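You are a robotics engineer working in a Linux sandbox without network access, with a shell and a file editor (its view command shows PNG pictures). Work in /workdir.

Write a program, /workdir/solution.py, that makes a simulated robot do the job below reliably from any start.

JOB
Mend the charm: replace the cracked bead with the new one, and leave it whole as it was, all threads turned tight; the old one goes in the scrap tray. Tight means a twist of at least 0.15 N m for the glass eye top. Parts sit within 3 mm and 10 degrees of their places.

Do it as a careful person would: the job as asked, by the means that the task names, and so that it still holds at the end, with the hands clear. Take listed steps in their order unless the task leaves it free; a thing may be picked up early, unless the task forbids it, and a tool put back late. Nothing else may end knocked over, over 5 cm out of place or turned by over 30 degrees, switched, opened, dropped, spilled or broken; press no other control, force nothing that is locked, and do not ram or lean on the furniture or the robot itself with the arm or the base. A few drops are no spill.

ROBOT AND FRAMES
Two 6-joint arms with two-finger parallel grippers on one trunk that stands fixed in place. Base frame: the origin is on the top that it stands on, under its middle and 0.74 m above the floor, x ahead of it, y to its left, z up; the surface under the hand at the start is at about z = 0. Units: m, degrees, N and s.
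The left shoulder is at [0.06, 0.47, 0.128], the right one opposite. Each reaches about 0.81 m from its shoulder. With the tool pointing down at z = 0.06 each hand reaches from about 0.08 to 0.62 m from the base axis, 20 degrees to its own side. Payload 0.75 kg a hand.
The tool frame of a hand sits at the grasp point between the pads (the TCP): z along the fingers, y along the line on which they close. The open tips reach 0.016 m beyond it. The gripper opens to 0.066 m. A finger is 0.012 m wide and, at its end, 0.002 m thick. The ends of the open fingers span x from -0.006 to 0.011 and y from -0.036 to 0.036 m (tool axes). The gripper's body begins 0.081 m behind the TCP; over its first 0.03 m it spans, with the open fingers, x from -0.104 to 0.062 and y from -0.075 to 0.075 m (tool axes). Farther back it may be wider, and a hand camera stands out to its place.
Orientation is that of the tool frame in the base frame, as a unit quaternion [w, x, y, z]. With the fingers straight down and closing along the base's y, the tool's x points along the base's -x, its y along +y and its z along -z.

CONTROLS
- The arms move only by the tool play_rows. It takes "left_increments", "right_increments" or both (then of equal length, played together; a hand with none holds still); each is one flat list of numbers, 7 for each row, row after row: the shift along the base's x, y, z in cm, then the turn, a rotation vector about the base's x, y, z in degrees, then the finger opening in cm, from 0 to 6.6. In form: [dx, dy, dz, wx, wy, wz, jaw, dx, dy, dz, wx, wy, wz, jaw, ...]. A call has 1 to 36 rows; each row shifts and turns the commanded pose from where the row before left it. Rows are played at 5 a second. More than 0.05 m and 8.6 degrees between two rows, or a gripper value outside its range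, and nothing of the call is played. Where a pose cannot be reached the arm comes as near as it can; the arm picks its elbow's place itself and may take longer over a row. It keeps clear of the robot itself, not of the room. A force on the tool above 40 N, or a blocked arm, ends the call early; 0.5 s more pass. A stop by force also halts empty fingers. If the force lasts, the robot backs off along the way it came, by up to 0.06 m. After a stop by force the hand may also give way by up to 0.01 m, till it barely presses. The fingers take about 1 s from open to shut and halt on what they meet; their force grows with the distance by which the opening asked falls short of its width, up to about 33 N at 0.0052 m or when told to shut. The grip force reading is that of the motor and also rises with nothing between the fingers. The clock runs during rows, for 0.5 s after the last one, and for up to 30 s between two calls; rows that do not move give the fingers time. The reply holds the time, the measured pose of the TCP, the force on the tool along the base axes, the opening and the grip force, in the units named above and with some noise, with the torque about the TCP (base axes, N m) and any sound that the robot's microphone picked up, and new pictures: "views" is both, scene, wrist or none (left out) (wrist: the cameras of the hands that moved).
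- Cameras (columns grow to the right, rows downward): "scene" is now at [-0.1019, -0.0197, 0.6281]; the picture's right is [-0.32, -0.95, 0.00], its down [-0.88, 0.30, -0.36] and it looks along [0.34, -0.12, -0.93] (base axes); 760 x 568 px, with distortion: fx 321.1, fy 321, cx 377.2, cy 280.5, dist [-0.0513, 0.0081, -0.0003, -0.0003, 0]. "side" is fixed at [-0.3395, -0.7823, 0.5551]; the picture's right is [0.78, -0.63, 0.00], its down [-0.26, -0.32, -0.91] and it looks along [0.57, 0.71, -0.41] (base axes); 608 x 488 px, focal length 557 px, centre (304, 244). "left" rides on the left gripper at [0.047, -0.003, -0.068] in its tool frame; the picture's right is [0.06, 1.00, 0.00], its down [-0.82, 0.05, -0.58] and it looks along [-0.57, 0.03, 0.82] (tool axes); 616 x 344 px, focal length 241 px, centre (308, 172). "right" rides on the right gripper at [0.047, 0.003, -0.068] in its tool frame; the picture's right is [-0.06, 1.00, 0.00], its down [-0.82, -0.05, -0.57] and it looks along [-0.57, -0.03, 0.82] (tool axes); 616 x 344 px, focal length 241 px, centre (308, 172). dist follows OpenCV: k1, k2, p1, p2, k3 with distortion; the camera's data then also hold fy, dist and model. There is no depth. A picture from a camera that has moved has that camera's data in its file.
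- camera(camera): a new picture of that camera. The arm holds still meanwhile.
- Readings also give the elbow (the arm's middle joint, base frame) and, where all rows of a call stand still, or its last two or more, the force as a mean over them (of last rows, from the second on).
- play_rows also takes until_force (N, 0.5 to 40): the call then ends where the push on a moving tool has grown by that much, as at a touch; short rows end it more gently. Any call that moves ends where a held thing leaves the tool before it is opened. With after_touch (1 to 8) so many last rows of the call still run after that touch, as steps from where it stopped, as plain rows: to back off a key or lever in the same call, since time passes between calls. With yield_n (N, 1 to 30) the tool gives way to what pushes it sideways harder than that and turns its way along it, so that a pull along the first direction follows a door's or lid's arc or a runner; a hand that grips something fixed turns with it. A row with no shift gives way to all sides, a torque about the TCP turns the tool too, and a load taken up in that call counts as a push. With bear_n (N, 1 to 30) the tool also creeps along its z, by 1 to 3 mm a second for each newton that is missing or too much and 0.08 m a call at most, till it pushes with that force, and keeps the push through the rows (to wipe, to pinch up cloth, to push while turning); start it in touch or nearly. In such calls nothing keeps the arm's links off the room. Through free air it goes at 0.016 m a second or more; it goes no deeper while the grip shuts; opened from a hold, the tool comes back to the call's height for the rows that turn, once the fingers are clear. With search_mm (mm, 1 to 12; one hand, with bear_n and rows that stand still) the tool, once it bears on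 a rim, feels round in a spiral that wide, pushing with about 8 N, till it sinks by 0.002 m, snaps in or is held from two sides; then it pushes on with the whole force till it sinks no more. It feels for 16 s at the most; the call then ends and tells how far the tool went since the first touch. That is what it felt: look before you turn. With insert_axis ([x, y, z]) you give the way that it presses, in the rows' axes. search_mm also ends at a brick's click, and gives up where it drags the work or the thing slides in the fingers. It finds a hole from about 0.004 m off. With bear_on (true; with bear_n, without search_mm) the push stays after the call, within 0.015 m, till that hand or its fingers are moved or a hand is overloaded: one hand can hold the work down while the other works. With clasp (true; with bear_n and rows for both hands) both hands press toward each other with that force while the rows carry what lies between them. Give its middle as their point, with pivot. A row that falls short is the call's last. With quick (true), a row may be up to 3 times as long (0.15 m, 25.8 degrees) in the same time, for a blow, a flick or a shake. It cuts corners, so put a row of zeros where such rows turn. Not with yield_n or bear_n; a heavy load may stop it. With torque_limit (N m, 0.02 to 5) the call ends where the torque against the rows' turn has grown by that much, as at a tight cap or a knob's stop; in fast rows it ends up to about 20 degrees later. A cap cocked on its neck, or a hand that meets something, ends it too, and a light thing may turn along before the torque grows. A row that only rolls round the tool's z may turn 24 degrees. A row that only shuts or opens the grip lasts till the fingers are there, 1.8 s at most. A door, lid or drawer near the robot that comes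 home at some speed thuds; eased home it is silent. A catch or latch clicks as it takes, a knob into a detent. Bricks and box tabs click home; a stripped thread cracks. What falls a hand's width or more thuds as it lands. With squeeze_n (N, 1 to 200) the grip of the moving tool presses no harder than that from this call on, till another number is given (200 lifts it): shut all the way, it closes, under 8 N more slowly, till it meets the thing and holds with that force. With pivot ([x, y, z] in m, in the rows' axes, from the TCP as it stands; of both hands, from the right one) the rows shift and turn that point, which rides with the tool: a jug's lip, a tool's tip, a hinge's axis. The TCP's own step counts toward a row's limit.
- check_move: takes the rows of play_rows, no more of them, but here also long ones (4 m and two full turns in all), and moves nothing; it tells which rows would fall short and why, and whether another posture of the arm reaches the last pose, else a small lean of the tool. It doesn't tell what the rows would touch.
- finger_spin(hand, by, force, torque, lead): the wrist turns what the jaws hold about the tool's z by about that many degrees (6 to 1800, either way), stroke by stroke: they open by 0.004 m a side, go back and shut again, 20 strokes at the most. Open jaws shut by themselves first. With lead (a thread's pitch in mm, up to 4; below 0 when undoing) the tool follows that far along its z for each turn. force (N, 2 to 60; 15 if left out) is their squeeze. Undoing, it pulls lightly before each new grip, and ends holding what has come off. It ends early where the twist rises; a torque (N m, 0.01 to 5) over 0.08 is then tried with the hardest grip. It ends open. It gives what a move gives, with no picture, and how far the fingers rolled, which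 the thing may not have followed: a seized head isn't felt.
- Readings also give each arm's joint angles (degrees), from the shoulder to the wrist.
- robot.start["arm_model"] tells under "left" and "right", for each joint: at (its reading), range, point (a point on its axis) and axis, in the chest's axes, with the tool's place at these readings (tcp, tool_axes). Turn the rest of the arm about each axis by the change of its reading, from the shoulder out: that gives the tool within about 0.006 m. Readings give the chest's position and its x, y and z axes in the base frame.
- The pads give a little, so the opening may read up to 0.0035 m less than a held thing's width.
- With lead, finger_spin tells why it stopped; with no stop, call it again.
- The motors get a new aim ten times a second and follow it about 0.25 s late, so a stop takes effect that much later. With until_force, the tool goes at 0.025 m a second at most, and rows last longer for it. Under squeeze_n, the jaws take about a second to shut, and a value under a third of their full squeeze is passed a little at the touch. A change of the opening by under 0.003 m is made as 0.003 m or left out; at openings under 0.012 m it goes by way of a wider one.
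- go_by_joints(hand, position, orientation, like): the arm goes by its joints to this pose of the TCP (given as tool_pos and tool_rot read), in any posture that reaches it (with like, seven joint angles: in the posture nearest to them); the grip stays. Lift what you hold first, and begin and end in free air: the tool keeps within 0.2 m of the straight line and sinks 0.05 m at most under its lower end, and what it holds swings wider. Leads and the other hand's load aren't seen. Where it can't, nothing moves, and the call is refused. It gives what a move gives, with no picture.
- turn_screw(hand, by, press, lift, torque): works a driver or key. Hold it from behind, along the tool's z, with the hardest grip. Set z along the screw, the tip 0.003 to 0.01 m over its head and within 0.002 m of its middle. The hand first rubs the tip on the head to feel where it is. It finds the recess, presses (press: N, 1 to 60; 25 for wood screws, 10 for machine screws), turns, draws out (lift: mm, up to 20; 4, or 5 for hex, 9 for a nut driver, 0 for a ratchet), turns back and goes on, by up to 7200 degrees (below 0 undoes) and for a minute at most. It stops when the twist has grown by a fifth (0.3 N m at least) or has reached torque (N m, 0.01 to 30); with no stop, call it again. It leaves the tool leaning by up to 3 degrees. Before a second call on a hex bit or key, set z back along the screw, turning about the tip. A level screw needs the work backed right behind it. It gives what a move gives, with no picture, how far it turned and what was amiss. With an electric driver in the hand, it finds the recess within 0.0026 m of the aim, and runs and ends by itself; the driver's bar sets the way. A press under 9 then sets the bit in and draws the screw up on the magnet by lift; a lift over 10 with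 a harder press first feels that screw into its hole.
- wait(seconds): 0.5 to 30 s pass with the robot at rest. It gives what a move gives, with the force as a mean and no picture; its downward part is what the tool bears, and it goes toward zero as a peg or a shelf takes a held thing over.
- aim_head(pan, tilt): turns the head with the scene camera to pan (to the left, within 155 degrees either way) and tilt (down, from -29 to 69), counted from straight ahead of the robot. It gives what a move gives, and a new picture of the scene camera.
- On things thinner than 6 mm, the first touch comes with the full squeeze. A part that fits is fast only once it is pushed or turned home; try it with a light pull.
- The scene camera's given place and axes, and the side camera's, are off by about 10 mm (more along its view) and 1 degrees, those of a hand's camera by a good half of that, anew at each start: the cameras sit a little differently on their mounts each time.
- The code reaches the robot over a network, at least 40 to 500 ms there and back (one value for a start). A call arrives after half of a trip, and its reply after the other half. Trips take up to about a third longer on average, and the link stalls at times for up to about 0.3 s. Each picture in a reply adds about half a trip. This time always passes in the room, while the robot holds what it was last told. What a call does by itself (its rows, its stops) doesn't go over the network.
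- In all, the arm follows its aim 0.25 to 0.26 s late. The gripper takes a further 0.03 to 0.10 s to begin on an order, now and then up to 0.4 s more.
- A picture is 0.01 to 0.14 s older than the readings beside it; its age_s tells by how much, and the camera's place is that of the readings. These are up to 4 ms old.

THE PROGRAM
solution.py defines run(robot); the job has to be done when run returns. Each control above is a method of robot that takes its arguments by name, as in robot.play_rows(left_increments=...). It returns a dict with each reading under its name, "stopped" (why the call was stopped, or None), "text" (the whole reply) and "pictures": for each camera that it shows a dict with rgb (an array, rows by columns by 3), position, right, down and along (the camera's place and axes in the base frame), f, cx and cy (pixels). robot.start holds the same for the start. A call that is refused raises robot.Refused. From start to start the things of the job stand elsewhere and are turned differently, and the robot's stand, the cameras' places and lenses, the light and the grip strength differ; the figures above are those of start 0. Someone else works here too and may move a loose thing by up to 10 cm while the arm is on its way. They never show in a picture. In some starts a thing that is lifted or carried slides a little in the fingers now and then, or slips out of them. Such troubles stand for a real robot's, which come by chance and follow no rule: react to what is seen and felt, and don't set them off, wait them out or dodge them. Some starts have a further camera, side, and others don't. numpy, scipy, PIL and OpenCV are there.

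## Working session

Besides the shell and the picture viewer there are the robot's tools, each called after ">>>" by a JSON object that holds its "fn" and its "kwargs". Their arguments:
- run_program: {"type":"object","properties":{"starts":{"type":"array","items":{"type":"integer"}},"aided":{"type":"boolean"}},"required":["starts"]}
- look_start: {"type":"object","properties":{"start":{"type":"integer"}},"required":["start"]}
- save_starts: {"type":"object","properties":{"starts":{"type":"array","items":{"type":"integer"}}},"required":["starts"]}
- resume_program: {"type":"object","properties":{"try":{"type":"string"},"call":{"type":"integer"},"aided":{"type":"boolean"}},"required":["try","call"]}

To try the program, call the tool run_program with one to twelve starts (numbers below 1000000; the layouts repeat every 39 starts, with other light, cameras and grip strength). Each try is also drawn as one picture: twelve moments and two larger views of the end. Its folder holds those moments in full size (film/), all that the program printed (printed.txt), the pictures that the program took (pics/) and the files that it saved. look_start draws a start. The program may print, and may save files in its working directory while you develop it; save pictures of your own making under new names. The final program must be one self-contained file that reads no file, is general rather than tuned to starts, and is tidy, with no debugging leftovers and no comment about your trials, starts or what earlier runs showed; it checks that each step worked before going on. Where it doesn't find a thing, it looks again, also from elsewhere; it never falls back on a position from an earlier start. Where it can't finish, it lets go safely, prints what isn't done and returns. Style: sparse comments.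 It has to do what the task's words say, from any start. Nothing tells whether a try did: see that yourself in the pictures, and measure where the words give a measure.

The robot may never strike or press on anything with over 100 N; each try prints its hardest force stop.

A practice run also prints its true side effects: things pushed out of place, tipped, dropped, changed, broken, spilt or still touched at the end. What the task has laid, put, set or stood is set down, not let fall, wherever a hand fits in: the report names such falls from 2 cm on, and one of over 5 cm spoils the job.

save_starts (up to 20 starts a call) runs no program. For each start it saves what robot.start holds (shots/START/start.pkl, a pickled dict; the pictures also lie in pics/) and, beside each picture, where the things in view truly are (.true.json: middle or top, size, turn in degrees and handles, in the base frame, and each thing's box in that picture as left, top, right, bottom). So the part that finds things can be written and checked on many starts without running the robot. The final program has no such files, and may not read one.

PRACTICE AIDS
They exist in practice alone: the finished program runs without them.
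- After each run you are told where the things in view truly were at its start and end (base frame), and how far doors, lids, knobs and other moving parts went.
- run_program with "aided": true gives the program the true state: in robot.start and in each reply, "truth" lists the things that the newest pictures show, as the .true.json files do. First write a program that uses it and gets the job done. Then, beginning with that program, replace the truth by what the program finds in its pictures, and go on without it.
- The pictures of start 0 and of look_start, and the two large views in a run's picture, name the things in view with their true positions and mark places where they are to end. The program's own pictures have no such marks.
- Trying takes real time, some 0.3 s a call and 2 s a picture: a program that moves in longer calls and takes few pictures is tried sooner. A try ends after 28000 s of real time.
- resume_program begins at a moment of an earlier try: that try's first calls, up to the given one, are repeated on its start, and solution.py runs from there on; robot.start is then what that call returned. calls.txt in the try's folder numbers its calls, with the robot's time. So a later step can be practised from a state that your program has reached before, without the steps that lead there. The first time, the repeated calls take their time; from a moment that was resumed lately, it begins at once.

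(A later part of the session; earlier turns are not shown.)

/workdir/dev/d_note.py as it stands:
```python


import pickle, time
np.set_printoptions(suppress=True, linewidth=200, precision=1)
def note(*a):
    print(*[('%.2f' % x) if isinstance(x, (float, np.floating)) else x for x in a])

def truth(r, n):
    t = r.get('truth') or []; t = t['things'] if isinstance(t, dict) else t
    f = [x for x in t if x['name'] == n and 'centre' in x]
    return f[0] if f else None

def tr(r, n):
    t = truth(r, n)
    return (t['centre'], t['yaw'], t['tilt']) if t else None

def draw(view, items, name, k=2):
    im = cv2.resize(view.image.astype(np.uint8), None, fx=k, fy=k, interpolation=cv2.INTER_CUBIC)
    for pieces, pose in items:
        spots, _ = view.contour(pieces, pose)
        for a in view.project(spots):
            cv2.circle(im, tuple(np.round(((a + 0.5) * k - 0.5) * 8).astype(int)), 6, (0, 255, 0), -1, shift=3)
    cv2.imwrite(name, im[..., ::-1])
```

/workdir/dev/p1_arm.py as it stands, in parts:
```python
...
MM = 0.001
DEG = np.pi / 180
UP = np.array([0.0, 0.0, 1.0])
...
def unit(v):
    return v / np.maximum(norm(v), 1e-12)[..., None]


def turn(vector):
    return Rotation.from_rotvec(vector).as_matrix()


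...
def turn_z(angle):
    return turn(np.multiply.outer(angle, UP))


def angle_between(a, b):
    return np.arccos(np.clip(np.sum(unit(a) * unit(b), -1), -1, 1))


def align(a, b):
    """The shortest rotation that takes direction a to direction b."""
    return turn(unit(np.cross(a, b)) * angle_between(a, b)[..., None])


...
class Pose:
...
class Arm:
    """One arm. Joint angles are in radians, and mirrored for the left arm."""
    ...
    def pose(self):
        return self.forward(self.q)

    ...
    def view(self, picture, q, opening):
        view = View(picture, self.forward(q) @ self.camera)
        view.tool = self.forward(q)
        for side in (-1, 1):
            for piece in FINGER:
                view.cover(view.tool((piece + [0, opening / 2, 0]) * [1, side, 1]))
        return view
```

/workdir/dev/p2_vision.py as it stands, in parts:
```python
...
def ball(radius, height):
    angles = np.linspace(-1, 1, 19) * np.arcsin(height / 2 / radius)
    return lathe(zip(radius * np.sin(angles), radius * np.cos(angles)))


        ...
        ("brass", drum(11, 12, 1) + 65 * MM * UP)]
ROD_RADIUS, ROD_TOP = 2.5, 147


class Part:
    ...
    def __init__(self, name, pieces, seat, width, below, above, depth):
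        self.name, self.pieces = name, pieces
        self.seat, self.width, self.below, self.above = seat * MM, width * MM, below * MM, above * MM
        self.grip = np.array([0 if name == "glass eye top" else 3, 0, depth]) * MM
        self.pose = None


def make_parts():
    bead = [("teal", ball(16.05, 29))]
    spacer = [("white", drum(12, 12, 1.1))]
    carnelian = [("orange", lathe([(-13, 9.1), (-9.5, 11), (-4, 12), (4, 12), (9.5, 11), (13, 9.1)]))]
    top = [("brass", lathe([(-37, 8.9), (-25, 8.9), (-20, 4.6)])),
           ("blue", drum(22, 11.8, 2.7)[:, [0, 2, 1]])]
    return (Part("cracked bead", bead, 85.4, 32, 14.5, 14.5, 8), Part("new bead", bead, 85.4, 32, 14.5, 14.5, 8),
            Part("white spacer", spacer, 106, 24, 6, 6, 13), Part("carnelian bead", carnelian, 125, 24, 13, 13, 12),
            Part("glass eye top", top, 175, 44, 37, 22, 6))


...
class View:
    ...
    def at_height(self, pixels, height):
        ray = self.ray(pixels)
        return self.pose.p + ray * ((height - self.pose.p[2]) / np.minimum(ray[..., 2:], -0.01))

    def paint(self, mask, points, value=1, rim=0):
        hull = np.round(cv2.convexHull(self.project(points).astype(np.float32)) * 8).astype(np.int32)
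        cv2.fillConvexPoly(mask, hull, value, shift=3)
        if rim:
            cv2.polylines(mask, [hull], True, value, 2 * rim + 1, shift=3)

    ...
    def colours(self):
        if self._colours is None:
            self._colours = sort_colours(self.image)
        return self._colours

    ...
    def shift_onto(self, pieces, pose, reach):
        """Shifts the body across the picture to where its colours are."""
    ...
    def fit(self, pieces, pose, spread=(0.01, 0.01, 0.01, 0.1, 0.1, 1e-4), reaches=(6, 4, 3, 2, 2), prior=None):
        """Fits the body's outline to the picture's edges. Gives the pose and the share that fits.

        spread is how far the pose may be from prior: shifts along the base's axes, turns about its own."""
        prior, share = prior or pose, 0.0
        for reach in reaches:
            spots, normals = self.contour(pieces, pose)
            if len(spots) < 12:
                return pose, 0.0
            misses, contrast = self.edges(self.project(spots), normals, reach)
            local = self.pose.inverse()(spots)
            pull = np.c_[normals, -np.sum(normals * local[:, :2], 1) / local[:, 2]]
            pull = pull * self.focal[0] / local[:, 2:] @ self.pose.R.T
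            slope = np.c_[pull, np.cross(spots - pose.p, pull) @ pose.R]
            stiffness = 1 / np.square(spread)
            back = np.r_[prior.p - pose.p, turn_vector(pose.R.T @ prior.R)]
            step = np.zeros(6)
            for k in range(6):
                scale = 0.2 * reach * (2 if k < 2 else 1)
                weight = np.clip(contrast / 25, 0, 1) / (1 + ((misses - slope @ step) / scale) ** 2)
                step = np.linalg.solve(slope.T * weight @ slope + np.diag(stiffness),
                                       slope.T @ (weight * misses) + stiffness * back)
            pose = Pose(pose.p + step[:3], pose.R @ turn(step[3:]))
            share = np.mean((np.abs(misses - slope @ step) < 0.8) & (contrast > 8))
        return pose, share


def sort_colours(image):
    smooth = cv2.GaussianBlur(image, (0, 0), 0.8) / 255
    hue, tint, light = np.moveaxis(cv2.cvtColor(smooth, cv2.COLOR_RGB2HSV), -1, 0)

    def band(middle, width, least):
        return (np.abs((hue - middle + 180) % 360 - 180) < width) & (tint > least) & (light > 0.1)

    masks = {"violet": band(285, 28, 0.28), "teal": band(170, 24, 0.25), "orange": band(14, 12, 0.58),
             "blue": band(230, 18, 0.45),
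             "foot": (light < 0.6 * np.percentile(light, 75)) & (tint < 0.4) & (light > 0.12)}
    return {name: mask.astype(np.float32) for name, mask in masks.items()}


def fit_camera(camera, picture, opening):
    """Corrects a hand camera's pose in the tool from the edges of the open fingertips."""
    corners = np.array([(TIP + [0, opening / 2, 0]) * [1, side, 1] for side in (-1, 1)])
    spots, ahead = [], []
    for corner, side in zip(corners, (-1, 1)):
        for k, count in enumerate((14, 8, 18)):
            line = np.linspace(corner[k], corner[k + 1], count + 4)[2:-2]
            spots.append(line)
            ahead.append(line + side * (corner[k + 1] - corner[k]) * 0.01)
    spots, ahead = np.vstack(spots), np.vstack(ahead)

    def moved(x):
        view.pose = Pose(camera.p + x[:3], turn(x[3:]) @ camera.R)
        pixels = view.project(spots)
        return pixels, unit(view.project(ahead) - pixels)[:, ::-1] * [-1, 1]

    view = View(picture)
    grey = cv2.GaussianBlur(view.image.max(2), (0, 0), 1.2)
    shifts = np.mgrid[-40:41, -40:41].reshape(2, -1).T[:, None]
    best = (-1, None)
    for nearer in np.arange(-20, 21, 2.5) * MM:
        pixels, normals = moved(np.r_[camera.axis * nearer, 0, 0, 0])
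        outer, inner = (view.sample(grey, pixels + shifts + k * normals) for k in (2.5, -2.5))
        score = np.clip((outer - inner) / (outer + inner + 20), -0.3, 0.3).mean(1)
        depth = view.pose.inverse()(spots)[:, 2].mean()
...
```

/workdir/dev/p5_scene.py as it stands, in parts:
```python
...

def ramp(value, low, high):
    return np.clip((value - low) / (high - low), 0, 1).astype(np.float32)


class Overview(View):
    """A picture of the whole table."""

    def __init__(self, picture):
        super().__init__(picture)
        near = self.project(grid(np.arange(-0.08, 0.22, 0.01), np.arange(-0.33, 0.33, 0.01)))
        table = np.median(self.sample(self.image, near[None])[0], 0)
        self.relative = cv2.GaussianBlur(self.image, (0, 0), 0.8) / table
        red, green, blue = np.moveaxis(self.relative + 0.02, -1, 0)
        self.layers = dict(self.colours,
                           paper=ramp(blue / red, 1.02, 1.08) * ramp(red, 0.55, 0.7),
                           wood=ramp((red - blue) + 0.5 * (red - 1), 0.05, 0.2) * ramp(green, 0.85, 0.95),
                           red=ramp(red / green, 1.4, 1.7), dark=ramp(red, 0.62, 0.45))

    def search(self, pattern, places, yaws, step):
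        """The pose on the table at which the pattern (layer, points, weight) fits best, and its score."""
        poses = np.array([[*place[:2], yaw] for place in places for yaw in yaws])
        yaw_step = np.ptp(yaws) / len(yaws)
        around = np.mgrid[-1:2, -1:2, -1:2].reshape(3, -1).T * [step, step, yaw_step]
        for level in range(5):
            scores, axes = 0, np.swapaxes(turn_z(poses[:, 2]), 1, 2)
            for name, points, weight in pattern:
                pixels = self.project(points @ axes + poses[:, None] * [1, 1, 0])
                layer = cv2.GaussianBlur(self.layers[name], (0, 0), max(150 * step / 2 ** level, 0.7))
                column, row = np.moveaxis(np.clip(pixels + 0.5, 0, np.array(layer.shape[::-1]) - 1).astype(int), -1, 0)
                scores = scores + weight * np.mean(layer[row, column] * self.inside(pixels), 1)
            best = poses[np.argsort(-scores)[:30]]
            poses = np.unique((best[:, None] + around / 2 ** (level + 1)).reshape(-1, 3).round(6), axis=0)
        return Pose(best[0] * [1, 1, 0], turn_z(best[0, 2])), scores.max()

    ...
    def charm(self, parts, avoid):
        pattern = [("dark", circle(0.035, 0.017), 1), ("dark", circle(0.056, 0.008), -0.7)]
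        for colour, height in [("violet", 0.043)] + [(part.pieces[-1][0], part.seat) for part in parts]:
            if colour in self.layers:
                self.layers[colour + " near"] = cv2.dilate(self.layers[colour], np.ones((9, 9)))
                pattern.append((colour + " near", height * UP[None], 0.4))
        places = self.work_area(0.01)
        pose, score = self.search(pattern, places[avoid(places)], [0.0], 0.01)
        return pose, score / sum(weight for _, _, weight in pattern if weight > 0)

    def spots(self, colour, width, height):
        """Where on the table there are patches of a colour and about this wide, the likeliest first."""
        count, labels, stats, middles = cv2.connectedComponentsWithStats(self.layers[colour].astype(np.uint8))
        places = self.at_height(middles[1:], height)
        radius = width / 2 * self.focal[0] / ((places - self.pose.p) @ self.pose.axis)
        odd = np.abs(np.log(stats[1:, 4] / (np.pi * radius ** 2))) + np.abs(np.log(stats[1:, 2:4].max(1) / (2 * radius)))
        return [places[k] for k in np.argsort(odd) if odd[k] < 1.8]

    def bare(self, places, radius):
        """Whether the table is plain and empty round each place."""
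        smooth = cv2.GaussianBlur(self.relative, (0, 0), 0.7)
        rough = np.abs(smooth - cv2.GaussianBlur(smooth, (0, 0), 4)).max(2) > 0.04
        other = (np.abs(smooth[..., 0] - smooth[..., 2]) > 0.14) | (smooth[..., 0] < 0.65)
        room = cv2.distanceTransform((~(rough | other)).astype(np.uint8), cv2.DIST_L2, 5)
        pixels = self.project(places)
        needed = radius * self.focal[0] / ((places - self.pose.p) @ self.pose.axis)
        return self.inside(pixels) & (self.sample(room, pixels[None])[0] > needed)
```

View /tmp/m.png

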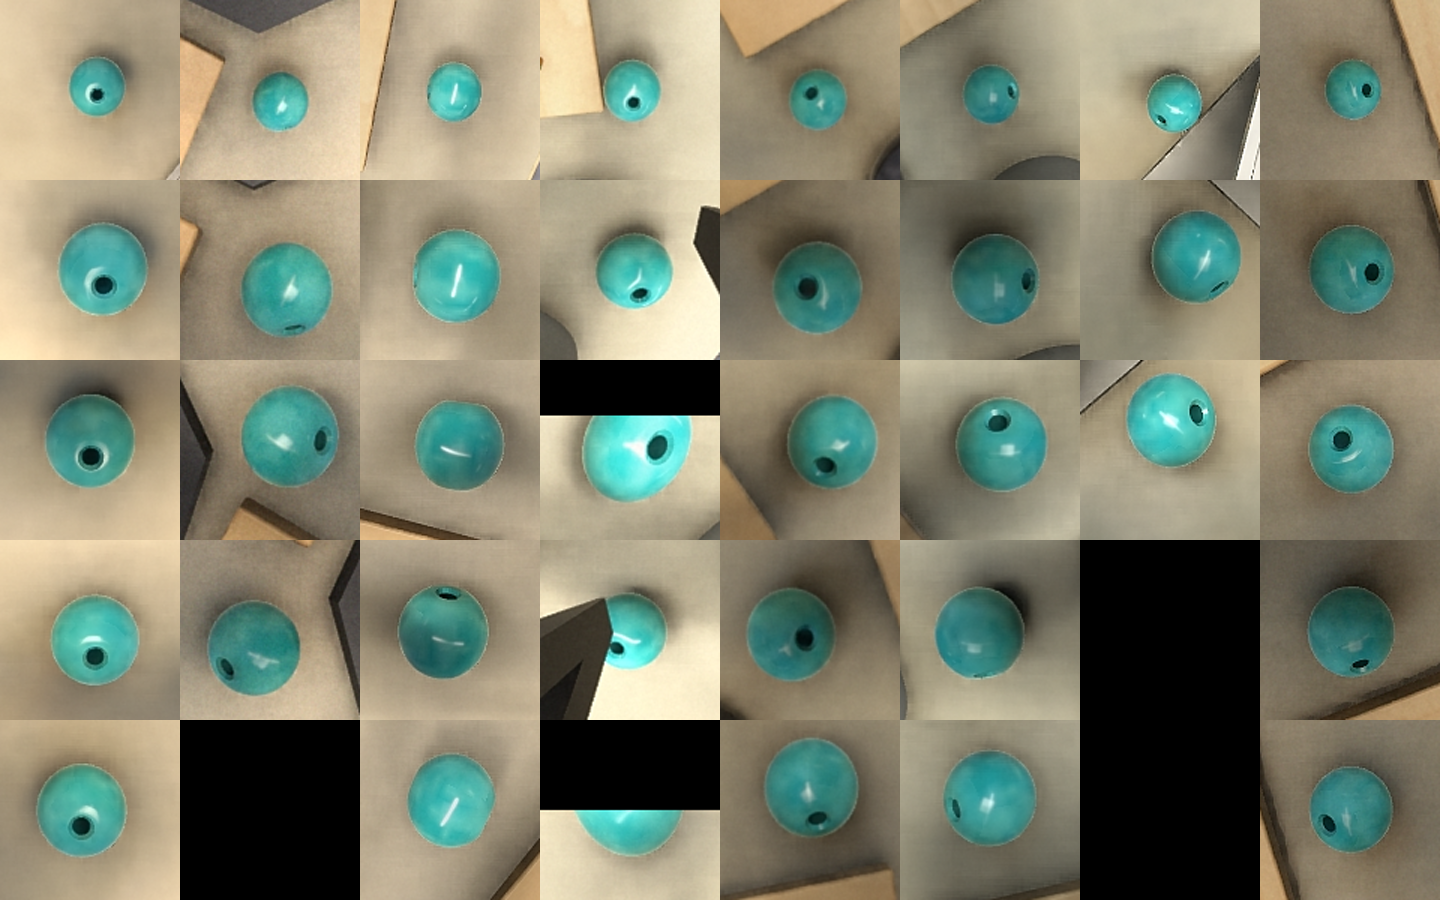

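```bash
cd /workdir; python3 - <<'E'
s=open('dev/p2_vision.py').read()
s=s.replace('''        self.name, self.pieces = name, pieces
''','''        self.name, self.pieces, self.colour = name, pieces, pieces[-1][0]
''')
s=s.replace('''        self.grip = np.array([0 if name == "glass eye top" else 3, 0, depth]) * MM
        self.pose = None
''','''        self.round, self.flat = self.colour == "teal", self.colour == "blue"
        self.grip = np.array([0 if self.flat else 3, 0, depth]) * MM
        self.gape = self.width + 0.018
        self.where, self.pose, self.sure = "rod", None, False

    def standing(self, place, yaw=0.0, floor=0.0):
        return Pose(np.r_[place[:2], floor + self.below], turn_z(yaw))

    def resting(self, place):
        """The poses in which it can have come to rest on the table."""
        yaws = np.arange(0, 360 if self.flat else 180, 15) * DEG
        height = 0.0065 if self.flat else self.width / 2
        lying = [Pose(np.r_[place[:2], height], turn_z(yaw) @ turn([95 * DEG if self.flat else 90 * DEG, 0, 0])) for yaw in yaws]
        return lying + [self.standing(place, yaw) for yaw in yaws[:12 if self.flat else 1]]
''')
s=s.replace("12, 6, 6, 13)","12, 6, 6, 12.5)").replace("24, 6, 6, 13)","24, 6, 6, 12.5)").replace("44, 37, 22, 6)","44, 37, 22, 8)")
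s=s.replace('''        return pose, share


def sort_colours''','''        return pose, share

    def best_fit(self, pieces, poses, reach, spread):
        """Fits the body from each of several poses and gives the best result."""
        fits = [self.fit(pieces, self.shift_onto(pieces, pose, reach) if reach else pose, spread) for pose in poses]
        return max(fits, key=lambda fit: fit[1])

    def spots(self, colour, width, height):
        """Where at this height there are patches of a colour and about this wide, the likeliest first."""
        mask = (self.colours[colour] > 0.5) & (self.hidden == 0)
        _, _, stats, middles = cv2.connectedComponentsWithStats(mask.astype(np.uint8))
        places = self.at_height(middles[1:], height)
        radius = width / 2 * self.focal[0] / ((places - self.pose.p) @ self.pose.axis)
        odd = np.abs(np.log(stats[1:, 4] / (np.pi * radius ** 2))) + np.abs(np.log(stats[1:, 2:4].max(1) / (2 * radius)))
        return [places[k] for k in np.argsort(odd) if odd[k] < 1.8]

    def bore(self, centre):
        """The direction from a teal bead's centre to the mouth of its bore, if that shows."""
        inner = np.zeros_like(self.hidden)
        self.paint(inner, ball(15, 29.9) + centre)
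        inner = (inner > 0) & (self.hidden == 0)
        if inner.sum() < 200:
            return None
        green = cv2.GaussianBlur(self.image[..., 1], (0, 0), 0.7)
        darkness = (0.6 * np.median(green[inner]) - green) * inner
        count, labels, stats, _ = cv2.connectedComponentsWithStats((darkness > 0).astype(np.uint8))
        if count < 2:
            return None
        hole = labels == 1 + np.argmax([darkness[labels == k].sum() for k in range(1, count)])
        if hole.sum() < 0.012 * inner.sum() or green[hole].min() > 0.42 * np.median(green[inner]):
            return None
        ray = self.ray(np.argwhere(hole).mean(0)[::-1])
        nearest = self.pose.p + ray * ((centre - self.pose.p) @ ray) - centre
        return unit(nearest - ray * np.sqrt(max(MOUTH ** 2 - nearest @ nearest, 0)))


def ramp(value, low, high):
    return np.clip((value - low) / (high - low), 0, 1).astype(np.float32)


def sort_colours''')
s=s.replace("ROD_RADIUS, ROD_TOP = 2.5, 147","ROD_RADIUS, ROD_TOP = 2.5, 147\nMOUTH = 13.3 * MM")
a=s.index("def sort_colours"); b=s.index("def fit_camera")
s=s[:a]+'''def sort_colours(image):
    """Maps, from 0 to 1, of where each colour is. The pale ones are told by comparison with the table."""
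    smooth = cv2.GaussianBlur(image, (0, 0), 0.8) / 255
    hue, tint, light = np.moveaxis(cv2.cvtColor(smooth, cv2.COLOR_RGB2HSV), -1, 0)

    def band(middle, width, least):
        return ((np.abs((hue - middle + 180) % 360 - 180) < width) & (tint > least) & (light > 0.1)).astype(np.float32)

    beige = (band(45, 22, 0.07) > 0) & (tint < 0.42) & (light > 0.3)
    relative = smooth / np.median(smooth[beige] if beige.sum() > 500 else smooth.reshape(-1, 3), 0) + 0.02
    red, green, blue = np.moveaxis(relative, -1, 0)
    return {"violet": band(285, 28, 0.28), "teal": band(170, 24, 0.25), "orange": band(14, 12, 0.58),
            "blue": band(230, 18, 0.45), "red": ramp(red / green, 1.4, 1.7),
            "foot": ramp(red, 0.7, 0.55) * (tint < 0.4) * (light > 0.12), "dark": ramp(red, 0.62, 0.45),
            "white": ramp(blue / red, 1.03, 1.1) * ramp(red, 0.55, 0.7) * (tint < 0.3),
            "wood": ramp((red - blue) + 0.5 * (red - 1), 0.05, 0.2) * ramp(green, 0.85, 0.95),
            "table": ((np.abs(red - blue) < 0.14) & (red > 0.65)).astype(np.float32)}


'''+s[b:]
open('dev/p2_vision.py','w').write(s)

s=open('dev/p5_scene.py').read()
a=s.index("def ramp"); b=s.index("    def search")
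s=s[:a]+'''class Overview(View):
    """A picture of the whole table."""

'''+s[b:]
a=s.index("    def spots"); b=s.index("    def bare")
s=s[:a]+s[b:]
s=s.replace("self.layers","self.colours").replace('"paper"','"white"').replace("part.pieces[-1][0]","part.colour")
s=s.replace('''        smooth = cv2.GaussianBlur(self.relative, (0, 0), 0.7)
        rough = np.abs(smooth - cv2.GaussianBlur(smooth, (0, 0), 4)).max(2) > 0.04
        other = (np.abs(smooth[..., 0] - smooth[..., 2]) > 0.14) | (smooth[..., 0] < 0.65)
        room = cv2.distanceTransform((~(rough | other)).astype(np.uint8), cv2.DIST_L2, 5)
''','''        smooth = cv2.GaussianBlur(self.image, (0, 0), 1.1)
        plain = np.abs(smooth - cv2.GaussianBlur(smooth, (0, 0), 4)).max(2) < 0.04 * smooth.max(2)
        room = cv2.distanceTransform((plain * self.colours["table"]).astype(np.uint8), cv2.DIST_L2, 5)
''')
s=s.replace('''            if colour in self.colours:
                self''','''            if colour != "white":
                self''')
open('dev/p5_scene.py','w').write(s)
E
dev/build.sh p1_arm.py p2_vision.py p3_room.py p4_calib.py p5_scene.py d_note.py; python3 dev/t_scene.py | cut -c1-140
cat > /tmp/h.py <<'E'
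import sys,pickle,glob; sys.path.insert(0,'/workdir')
from solution import *
import solution
class R: pass
new=make_parts()[1]
for d in sorted(glob.glob('runs/01[12]_*/log.pkl')):
    log=pickle.load(open(d,'rb')); r=R(); r.start=log['start']; print(d)
    for x in log['views']:
        if x['tag']!='bead': continue
        a=Arm(r,x['side']); a.camera=Pose(*x['cam']); v=a.view(x['pic'],x['read']+x['offset'],x['opening'])
        t=truth(x,'new bead'); P=Pose(t['centre'])
        P,sh=v.best_fit(new.pieces,[P],30,(.01,.01,.01,1e-4,1e-4,1e-4))
        out=[]
        for m in (12,13.3,14.5):
            solution.MOUTH=m*MM; b=v.bore(P.p)
            out.append(None if b is None else np.array([angle_between(b,UP),np.arctan2(b[1],b[0])])/DEG)
        solution.MOUTH=13.3*MM; b=v.bore(P.p)
        if b is not None: P,sh=v.fit(new.pieces,Pose(P.p,align(UP,b)),(.01,.01,.01,1e-4,1e-4,1e-4))
        print('  ',(P.p-t['centre'])/MM,'%.2f'%sh,t['tilt'],*out)
E
python3 /tmp/h.py
```

```text
 0 leafl    1,  -1 y  -1 s1.41 charm   -1,  -5 y   0 s0.83 scrap   -9,  -8 y   2 s1.00 bead  ?0.07,-0.23 s0.92     1 [ -3.9 -15.3] 1.0s
 1 leafl   -6,  -5 y  -1 s1.33 charm  -23,  -6 y   0 s0.85 scrap  -16,  -0 y  -1 s1.00 bead   -16,  -4 y  -3 s0.48 1 [-18.6  -5.7] 0.8s
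 2 leafl   11,   1 y  -1 s1.35 charm    3,   3 y   0 s0.88 scrap   -6,   8 y  -1 s1.00 bead   -22, -25 y  19 s0.08 1 [-10.6   4. ] 0.8s
 3 leafl -658, 259 y 172 s1.13 charm  -19,  -7 y   0 s0.91 scrap   -9, -10 y   1 s1.00 bead    -5,  -2 y   0 s0.81 1 [-5.6 -6.4] 1.0s
 4 leafl    7,  -3 y  -1 s1.40 charm   -2,  -5 y   0 s0.92 scrap   -1,   2 y  -0 s1.00 bead  ?0.22,-0.13 s0.94     1 [0.7 3.2] 0.9s
 5 leafl   23,   5 y  -0 s1.41 charm   10,  -2 y   0 s0.87 scrap   10,   5 y   0 s1.00 bead  ?0.06,-0.17 s0.92     1 [10.3  1.6] 0.8s
 6 leafl   28,   2 y   1 s1.30 charm   17,  -8 y   0 s0.90 scrap   21,  -6 y   0 s1.00 bead    25,  -5 y   1 s1.00 1 [23.7 -2. ] 0.8s
 7 leafl   19,  16 y   0 s1.47 charm    7,  11 y   0 s0.85 scrap    3,  14 y  -0 s1.00 bead     2,   9 y   1 s0.35 1 [ 6.1 14.9] 0.7s
 8 leafl   -6, -17 y   1 s1.39 charm   -6, -22 y   0 s0.95 scrap ?0.20,-0.04 s1.00     bead  ?-0.00,-0.23 s0.99    1 [-15.9 -19.4] 0.8s
 9 leafl   13,   7 y  -1 s1.39 charm    0,  11 y   0 s0.84 scrap    5,  10 y   1 s1.00 bead     3,  -3 y   1 s0.94 1 [8.1 1.5] 0.7s
10 leafl   17,  -7 y   0 s1.47 charm    8, -10 y   0 s0.85 scrap    4, -10 y  -0 s1.00 bead    -3, -11 y  -3 s0.31 1 [  3.1 -11.3] 0.8s
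11 leafl    2,  17 y   2 s1.38 charm   -9,   3 y   0 s0.89 scrap   -8,   8 y   1 s1.00 bead     1,   2 y  -1 s0.94 1 [6.5 3.3] 0.8s
12 leafl    8,  -3 y   2 s1.44 charm    8,  -8 y   0 s0.91 scrap    4,  -9 y  -0 s1.00 bead  ?0.04,-0.20 s1.00     1 [ 2.  -7.5] 0.8s
13 leafl  -15,  24 y  -0 s1.15 charm  -16,   3 y   0 s0.87 scrap  -14,  -6 y   1 s1.00 bead    -3,  10 y   2 s0.79 1 [-2.7  6.6] 0.8s
14 leafl    6,  -1 y  -0 s1.33 charm  -12,  -4 y   0 s0.92 scrap   -6,  -6 y  -0 s1.00 bead     1,  -9 y  -1 s0.92 1 [ 2.9 -8.9] 0.8s
15 leafl   11,  -4 y   0 s1.30 charm   18,  -5 y   0 s0.96 scrap    8,  -3 y  -1 s1.00 bead     7,  -0 y  -1 s1.00 1 [10.4 -3.1] 0.8s
16 leafl    6,  -4 y   1 s1.29 charm    4,  -9 y   0 s0.91 scrap    0,  -8 y   2 s1.00 bead  ?0.12,-0.20 s0.96     1 [ 1.8 -4.1] 0.7s
17 leafl   31,   0 y   1 s1.40 charm   14, -10 y   0 s0.94 scrap   19,  -3 y   0 s1.00 bead  ?0.18,-0.17 s1.00     1 [20.8 -2.3] 0.8s
18 leafl   -2,   0 y   1 s1.33 charm  -14, -10 y   0 s0.92 scrap   -7,  -8 y  -1 s1.00 bead    -7, -14 y   2 s0.89 1 [ -2.1 -12.7] 0.8s
19 leafl   16,  11 y   1 s1.38 charm    8,   8 y   0 s0.88 scrap ?0.04,0.18 s1.00      bead     8,  18 y  -2 s0.49 1 [11.4 12.9] 0.9s
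20 leafl   25,  14 y  -1 s1.38 charm    3,   9 y   0 s0.85 scrap   11,  14 y  -1 s1.00 bead    16,   2 y  -1 s0.93 1 [11.6  9.1] 1.0s
21 leafl ?0.43,0.08 s1.39      charm  -14,  -5 y   0 s0.92 scrap   -7,   3 y   2 s1.00 bead  ?0.15,-0.11 s1.00     1 [-2.7 -5.1] 0.8s
22 leafl   19,  18 y   1 s1.50 charm   -0,  12 y   0 s0.88 scrap    4,  11 y   1 s1.00 bead    12,   3 y   2 s0.91 1 [6.8 6.8] 1.0s
23 leafl   12,  -5 y  -2 s1.40 charm   -0,  -3 y   0 s0.90 scrap    4,  -7 y  -1 s1.00 bead     2,  -1 y  -0 s1.00 1 [0.7 1.1] 0.8s
24 leafl    9, -11 y  -1 s1.43 charm    4,  -6 y   0 s0.94 scrap    5,  -4 y  -0 s1.00 bead  ?0.03,-0.17 s0.88     1 [ 2.2 -3. ] 0.9s
25 leafl    6,   2 y   0 s1.25 charm   -4,   1 y   0 s0.88 scrap    2,   3 y  -1 s1.00 bead     1,   4 y  -0 s1.00 1 [1.  4.1] 0.9s
26 leafl   12,  10 y  -3 s1.48 charm    7,   3 y   0 s0.84 scrap    2,  17 y  -0 s1.00 bead     0,   6 y   0 s0.83 1 [1.6 7. ] 0.8s
27 leafl    6,   5 y  -1 s1.23 charm   12,  -3 y   0 s0.96 scrap    3,   2 y   1 s1.00 bead     6,  -2 y  -2 s0.99 1 [2.1 0.9] 0.9s
28 leafl   13,  19 y   2 s1.42 charm   -1,  12 y   0 s0.91 scrap    2,  11 y  -0 s1.00 bead     1,  11 y   1 s0.89 1 [6.5 8.4] 0.7s
29 leafl    3,  10 y  -2 s1.20 charm   -9,  10 y   0 s0.93 scrap    1,   1 y   0 s1.00 bead    -3,  13 y   1 s0.66 1 [-5.7 17.8] 0.7s
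30 leafl   14,   2 y   1 s1.32 charm   -3,  -7 y   0 s0.88 scrap    0,  -3 y   0 s1.00 bead     5,  -5 y   0 s1.00 1 [ 2.3 -1.8] 0.8s
31 leafl ?-0.27,-0.21 s1.06    charm   -3, -10 y   0 s0.96 scrap ?0.01,-0.22 s1.00     bead  ?0.08,0.19 s0.55      1 [  1.3 -15.6] 0.7s
32 leafl   10,   2 y  -8 s1.32 charm   -9,   2 y   0 s0.95 scrap ?0.04,0.15 s1.00      bead  ?0.23,-0.11 s0.82     1 [-6.5  5.9] 0.7s
33 leafl    0,  20 y  -2 s1.37 charm   -6,  25 y   0 s0.86 scrap   -2,  16 y  -1 s1.00 bead     1,  21 y  -1 s0.87 1 [-3.3 25.3] 0.8s
34 leafl   -2,   9 y  -0 s1.38 charm  -12,  -1 y   0 s0.88 scrap   -4,   1 y   1 s1.00 bead    -2,   7 y  -1 s0.99 1 [-8.  6.] 0.8s
35 leafl ?0.24,-0.34 s0.86     charm   -0,   8 y   0 s0.96 scrap ?-0.00,-0.15 s1.00    bead  ?0.03,0.18 s1.00      1 [7.  1.6] 0.8s
36 leafl   18,  -8 y  -8 s1.38 charm   -9,  -4 y   0 s0.89 scrap ?0.16,0.14 s1.00      bead     2,   6 y   1 s0.93 1 [2.2 1.2] 0.8s
37 leafl    9,   2 y  -0 s1.52 charm   -4,   3 y   0 s0.90 scrap    2,  -8 y   1 s1.00 bead     5,   1 y  -0 s1.00 1 [3.9 1.3] 0.8s
38 leafl   21,  -0 y  -2 s1.39 charm   12,  -7 y   0 s0.86 scrap    8,  -9 y   1 s1.00 bead    16, -10 y  -0 s0.98 1 [10.9 -4.9] 0.8s
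39 leafl ?0.35,0.00 s1.41      charm    2,  15 y   0 s0.83 scrap   -5,  13 y   0 s1.00 bead  ?0.07,-0.21 s0.92     1 [0.7 5.4] 0.9s
runs/011_start24/log.pkl
   [ 2.7  1.8 -4.2] 0.97 0 [  3.9 -91.5] [   2.  -109.9] [   1.2 -162.2]
   [3.7 2.  0.4] 1.00 0 [  4.4 -93.6] [   2.1 -123.6] [  1.9 173.6]
   [ 3.1  1.6 -0.1] 0.97 0 [   4.2 -157. ] [   1.5 -151.9] [0.6 1.9]
   [3.7 2.1 0.5] 0.97 0 [ 1.9 -9.7] [   1.4 -124. ] [   3.3 -147.6]
   [ 3.   2.1 -0.4] 0.97 0 [  3.6 131.9] [  1.  162.8] [  1.5 -87.3]
runs/011_start6/log.pkl
   [-7.   3.8 -1.8] 1.00 57 None None None
   [-7.8  4.  -0.3] 0.94 57 None None None
   [-7.7  4.2  1.9] 0.81 57 [ 65.4 122.3] [ 57.6 125.5] [ 52.6 128. ]
   [-7.6  4.3  2. ] 0.89 57 [ 69.5 135.8] [ 58.2 129.2] [ 52.  124.8]
runs/012_start1/log.pkl
   [-2.3  1.5 -3.3] 1.00 101 None None None
   [-2.1  2.7 -2.6] 0.94 101 None None None
   [-2.   2.2 -1.9] 0.83 101 None None None
   [-1.8  2.5 -1.8] 0.92 101 [102.9   4.7] [84.3  5.8] [73.3  6.5]
   [-1.6  2.3 -2.9] 0.90 101 None None None
runs/012_start2/log.pkl
   [ 0.4  0.4 -0.3] 0.98 0 [  5.5 146. ] [  3.4 179.3] [   3.3 -138.3]
   [-0.9  0.3 -0.4] 0.92 180 [ 11.  117.3] [  2.9 107.4] [  2.6 -44. ]
   [-1.6  0.1  0.3] 0.98 180 [ 5.1 95.4] [ 1.  96.1] [  1.9 -85.3]
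   [-1.9  1.6 -1.6] 0.86 180 [   6.7 -158.4] [   4.7 -106.1] [  6.3 -69.4]
   [-1.4  0.6 -1.8] 0.97 180 None None None
runs/012_start20/log.pkl
   [-0.7  8.1 -5.1] 1.00 143 [ 39.8 -84.7] [ 37.1 -86. ] [ 35.1 -87.1]
   [0.8 6.8 0.6] 0.95 143 [ 34.2 -82.9] [ 33.5 -85.7] [ 32.9 -87.9]
   [ 2.8  8.7 -1.7] 0.81 143 [ 39.7 -77.8] [ 36.4 -83.7] [ 34.2 -88.6]
   [1.3 7.5 0.4] 0.97 143 [ 36.9 -93.6] [ 34.9 -90.9] [ 33.5 -88.7]
   [1.  7.8 2.9] 0.94 143 [ 42.7 -87.7] [ 35.8 -87.8] [ 31.1 -88. ]
runs/012_start25/log.pkl
   [-0.1  4.1 -5.4] 0.95 57 None None None
   [-1.3  3.7 -0.5] 0.89 57 [  71.7 -174. ] [  58.9 -164.1] [  52.8 -158.1]
   [-0.9  4.8 -1.9] 0.83 57 [  61.6 -160.7] [  57.2 -158.6] [  54.  -156.9]
   [-1.9  4.2 -0.5] 0.84 57 None None None
   [-1.3  3.4 -0.4] 0.97 57 None None None
runs/012_start34/log.pkl
   [ 6.8  6.3 -0.6] 0.90 36 None None None
   [ 7.8  7.7 -1.1] 1.00 36 None None None
   [ 8.1  7.5 -1.9] 1.00 36 [ 42.  -41.5] [ 35.8 -45.2] [ 31.5 -48.4]
runs/012_start35/log.pkl
   [ 0.5 -0.5 -4.1] 1.00 143 [40.4 -3.2] [36.3 -0.1] [33.4  2.4]
   [ 0.3 -0.   0.4] 0.98 143 [40.8 -4.6] [36.8 -0.7] [34.   2.6]
   [ 0.  -0.3 -0.3] 1.00 143 [38.9  3. ] [36.5  1.4] [34.6  0.1]
   [ 0.  -0.3  0.4] 0.98 143 [59.7 -3.9] [40.7 -0.2] [32.6  2.4]
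   [-0.1 -0.2  0.2] 1.00 143 [46.3  7.2] [38.9  2.2] [34.1 -2.1]
```

```bash
cd /workdir/dev && wc -l p*.py && cat p1_arm.py
```

```text
  287 p1_arm.py
  322 p2_vision.py
   99 p3_room.py
   58 p4_calib.py
   73 p5_scene.py
  839 total
"""Mends the glass eye charm: swaps the cracked bead for the new one."""
import cv2
import numpy as np
from scipy.optimize import least_squares
from scipy.sparse.csgraph import dijkstra
from scipy.spatial import ConvexHull
from scipy.spatial.transform import Rotation

MM = 0.001
DEG = np.pi / 180
UP = np.array([0.0, 0.0, 1.0])
OPEN = 0.066


class Trouble(Exception):
    """A step did not work out; it may be tried again."""


class Dropped(Trouble):
    """The held part has left the fingers."""


# ---------------------------------------------------------------- geometry

def norm(v):
    return np.linalg.norm(v, axis=-1)


def unit(v):
    return v / np.maximum(norm(v), 1e-12)[..., None]


def turn(vector):
    return Rotation.from_rotvec(vector).as_matrix()


def turn_vector(matrix):
    return Rotation.from_matrix(matrix).as_rotvec()


def turn_y(angle):
    return turn(np.multiply.outer(angle, [0.0, 1.0, 0.0]))


def turn_z(angle):
    return turn(np.multiply.outer(angle, UP))


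def angle_between(a, b):
    return np.arccos(np.clip(np.sum(unit(a) * unit(b), -1), -1, 1))


def align(a, b):
    """The shortest rotation that takes direction a to direction b."""
    return turn(unit(np.cross(a, b)) * angle_between(a, b)[..., None])


def heading(angle):
    return np.stack([np.cos(angle), np.sin(angle), 0 * angle], -1)


def downward(yaw, lean=0.0, toward=None):
    """Tool pointing down, its camera looking along yaw, its tips leant toward a heading."""
    toward = yaw if toward is None else toward
    axis = heading(np.asarray(toward, float) - np.pi / 2)
    return turn(axis * np.asarray(lean, float)[..., None]) @ turn_z(yaw) @ np.diag([-1.0, 1.0, -1.0])


class Pose:
    def __init__(self, p, R=None):
        self.p = np.array(p, float)
        self.R = np.eye(3) if R is None else np.array(R, float)

    def __matmul__(self, other):
        return Pose(self.p + self.R @ other.p, self.R @ other.R)

    def __call__(self, points):
        return np.asarray(points) @ self.R.T + self.p

    def inverse(self):
        return Pose(-self.p @ self.R, self.R.T)

    def shifted(self, shift):
        return Pose(self.p + shift, self.R)

    @property
    def axis(self):
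        return self.R[:, 2]


# ---------------------------------------------------------------- arms

class Arm:
    """One arm. Joint angles are in radians, and mirrored for the left arm."""

    LOW = np.array([-30, -98, 27, -130, 14, -170]) * DEG
    HIGH = np.array([170, 66, 168, 130, 121, 170]) * DEG
    PLAY = np.array([0.14, 0.68, 0.32, 0.2, 0.3, 0.18]) * DEG
    STIFFNESS = np.array([265, 227])

    def __init__(self, robot, side):
        self.robot, self.side = robot, side
        model = robot.start["arm_model"][side]
        points = np.array(model["point"]) + [0, 0, robot.start["chest position"][2]]
        self.hand = np.sign(model["axis"][0][2])
        self.low, self.high = self.LOW.copy(), self.HIGH.copy()
        if self.hand < 0:
            self.low[0], self.high[0] = -self.HIGH[0], -self.LOW[0]
        self.shoulder = points[1]
        upper = points[3] - points[1]
        wrist_to_tcp = np.array(model["tcp"]) - model["point"][5]
        self.lengths = norm(upper), norm(points[5] - points[3]), norm(wrist_to_tcp)
        forward = heading(model["at"][0] * DEG * self.hand)
        self.crook = np.arctan2(upper @ forward, upper[2]) - model["at"][1] * DEG
        self.offset = np.zeros(6)
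        self.bias = np.zeros(6)
        self.take(robot.start)
        self.command = self.read.copy()
        self.in_step = False
        self.way = np.zeros(6)
        self.jaw = OPEN
        self.held = self.hold = None
        picture = robot.start["pictures"][side]
        axes = np.array([picture["right"], picture["down"], picture["along"]]).T
        camera = Pose(picture["position"], Rotation.from_matrix(axes).as_matrix())
        self.camera = self.pose.inverse() @ camera

    def links(self, q):
        """Elbow, wrist, TCP and tool axes for one or many postures."""
        q = np.moveaxis(q, -1, 0)
        forward = heading(q[0])
        joints, place = [], self.shoulder
        for length, slope in zip(self.lengths, (q[1] + self.crook, q[1] + q[2])):
            place = place + length * (forward * np.sin(slope)[..., None] + UP * np.cos(slope)[..., None])
            joints.append(place)
        R = turn_z(q[0]) @ turn_y(q[1] + q[2]) @ turn_z(q[3]) @ turn_y(q[4]) @ turn_z(q[5])
        return joints[0], joints[1], place + self.lengths[2] * R[..., 2], R

    def forward(self, q):
        return Pose(*self.links(q)[2:])

    def solve(self, p, R):
        """Postures for one or many tool poses; out of reach, the arm is stretched."""
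        a, b, c = self.lengths
        x, y, z = np.moveaxis(p - c * R[..., 2] - self.shoulder, -1, 0)
        waist = (np.arctan2(y, x) * self.hand + np.pi / 2) % (2 * np.pi) - np.pi / 2
        waist = waist * self.hand
        bend = np.arccos(np.clip((x * x + y * y + z * z - a * a - b * b) / (2 * a * b), -1, 1))
        upper = np.arctan2(np.hypot(x, y), z) - np.arctan2(b * np.sin(bend), a + b * np.cos(bend))
        W = np.swapaxes(turn_z(waist) @ turn_y(upper + bend), -1, -2) @ R
        return np.stack([waist, upper - self.crook, bend + self.crook,
                         np.arctan2(W[..., 1, 2], W[..., 0, 2]),
                         np.arccos(np.clip(W[..., 2, 2], -1, 1)),
                         np.arctan2(W[..., 2, 1], -W[..., 2, 0])], -1)

    def slack(self, q):
        """How far the postures are from the nearest joint limit."""
        return np.minimum(q - self.low, self.high - q).min(-1)

    def bearing(self, p):
        return np.arctan2(p[..., 1] - self.shoulder[1], p[..., 0] - self.shoulder[0])

    def distance(self, p):
        return norm((p - self.shoulder)[..., :2])

    def take(self, reply):
        w, x, y, z = reply[self.side + "_tool_rot"]
        R = Rotation.from_quat([x, y, z, w]).as_matrix()
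        self.read = self.solve(np.array(reply[self.side + "_tool_pos"]), R)
        self.opening = reply[self.side + "_opening"]
        self.force = np.array(reply[self.side + "_contact_force"])
        self.torque = np.array(reply[self.side + "_ft_torque"])
        self.reply = reply

    @property
    def q(self):
        return self.read + self.offset

    @property
    def pose(self):
        return self.forward(self.q)

    def rows(self, commands):
        _, _, p, R = self.links(np.vstack([self.command, commands]))
        turns = turn_vector(R[1:] @ np.swapaxes(R[:-1], 1, 2)) / DEG
        rows = np.c_[np.diff(p, axis=0) * 100, turns, np.full(len(turns), self.jaw * 100)]
        return {self.side + "_increments": rows.ravel().tolist()}

    def play(self, commands, **options):
        """Plays joint commands as rows; False if they were cut short."""
        for first in range(0, len(commands), 36):
            part = commands[first:first + 36]
            self.take(self.robot.play_rows(**self.rows(part), **options))
            self.command = part[-1].copy()
            if "torque_limit" in options and "row's line" in self.reply["text"]:
                self.command[5] = self.read[5]
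                return False
            if self.reply["stopped"] or "out of reach" in self.reply["text"]:
                self.command, self.in_step = self.read - self.bias, False
                self.way[:] = 0
                return False
        return True

    def get_in_step(self):
        """Rows are relative, so in free air the commanded pose is set to a known one."""
        if not self.in_step:
            pose = self.forward(self.command)
            x, y, z, w = Rotation.from_matrix(pose.R).as_quat()
            self.take(self.robot.go_by_joints(hand=self.side, position=pose.p.tolist(), orientation=[w, x, y, z]))
            self.in_step = True

    def follow(self, path, learn=True, **options):
        """Follows true postures, leading each joint by its friction."""
        at, command, commands = self.read.copy(), self.command.copy(), []
        moved = np.zeros(6, bool)
        for q in np.atleast_2d(path) - self.offset:
            step = np.abs(q - at) > 0.07 * DEG
            self.way[step] = np.sign(q - at)[step]
            at[step] = q[step]
            command[step] = (q - self.bias + self.way * self.PLAY)[step]
            moved |= step
            commands.append(command.copy())
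        done = self.play(np.array(commands), **options)
        if done and learn:
            self.bias[moved] += 0.7 * (self.read - at)[moved]
        return done

    def line(self, start, end, step=0.01):
        """Postures along the straight way between two tool poses."""
        twist = turn_vector(end.R @ start.R.T)
        count = int(max(norm(end.p - start.p) / step, norm(twist) / (5 * DEG))) + 1
        t = np.arange(1, count + 1)[:, None] / count
        return self.solve(start.p + t * (end.p - start.p), turn(t * twist) @ start.R)

    def slide(self, end, step=0.01, **options):
        path = self.line(self.pose, end, step)
        if self.slack(path).min() < -4 * DEG or np.abs(np.diff(path, axis=0, prepend=[self.q])).max() > 0.6:
            raise Trouble("the way is out of reach")
        return self.follow(path, **options)

    def sweep(self, q):
        """Moves all joints evenly to a posture."""
        _, _, p, R = self.links(np.linspace(self.q, q, 21))
        turns = norm(turn_vector(R[1:] @ np.swapaxes(R[:-1], 1, 2)))
        count = int(20 * max(norm(np.diff(p, axis=0)).max() / 0.03, turns.max() / (6.5 * DEG))) + 1
        return self.follow(np.linspace(self.q, q, count + 1)[1:])

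    def settle(self, end, within=0.5 * MM, tries=5):
        for _ in range(tries):
            miss = (end.p - self.pose.p) * [1, 1, 0.4]
            if norm(miss) < within and norm(turn_vector(end.R.T @ self.pose.R)) < 1 * DEG:
                break
            self.slide(end)

    def bear(self, force):
        """Presses straight down from where the hand stands; 0 takes the load off."""
        elbow, _, tcp, _ = self.links(self.read)
        levers = (tcp - [self.shoulder, elbow]) @ heading(self.read[0])
        command = self.command.copy()
        command[1:3] = (self.read - self.bias + self.PLAY * np.sign(force))[1:3] + force * levers / self.STIFFNESS
        self.play(np.linspace(self.command, command, 3)[1:])

    def roll_to(self, angle, step=23 * DEG, **options):
        count = int(abs(angle - self.q[5]) / step) + 1
        path = np.tile(self.command, (count, 1))
        path[:, 5] = np.linspace(self.command[5], angle - self.offset[5], count + 1)[1:]
        return self.play(path, **options)

    def set_jaw(self, width, **options):
        self.jaw = width
        self.play(self.command[None], **options)

    def picture(self):
        self.play(self.command[None], views="wrist")
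        return self.reply["pictures"][self.side]

    def look(self):
        picture = self.picture()
        return self.view(picture, self.q, self.opening)

    def view(self, picture, q, opening):
        view = View(picture, self.forward(q) @ self.camera)
        view.tool = self.forward(q)
        for side in (-1, 1):
            for piece in FINGER:
                view.cover(view.tool((piece + [0, opening / 2, 0]) * [1, side, 1]))
        return view
```

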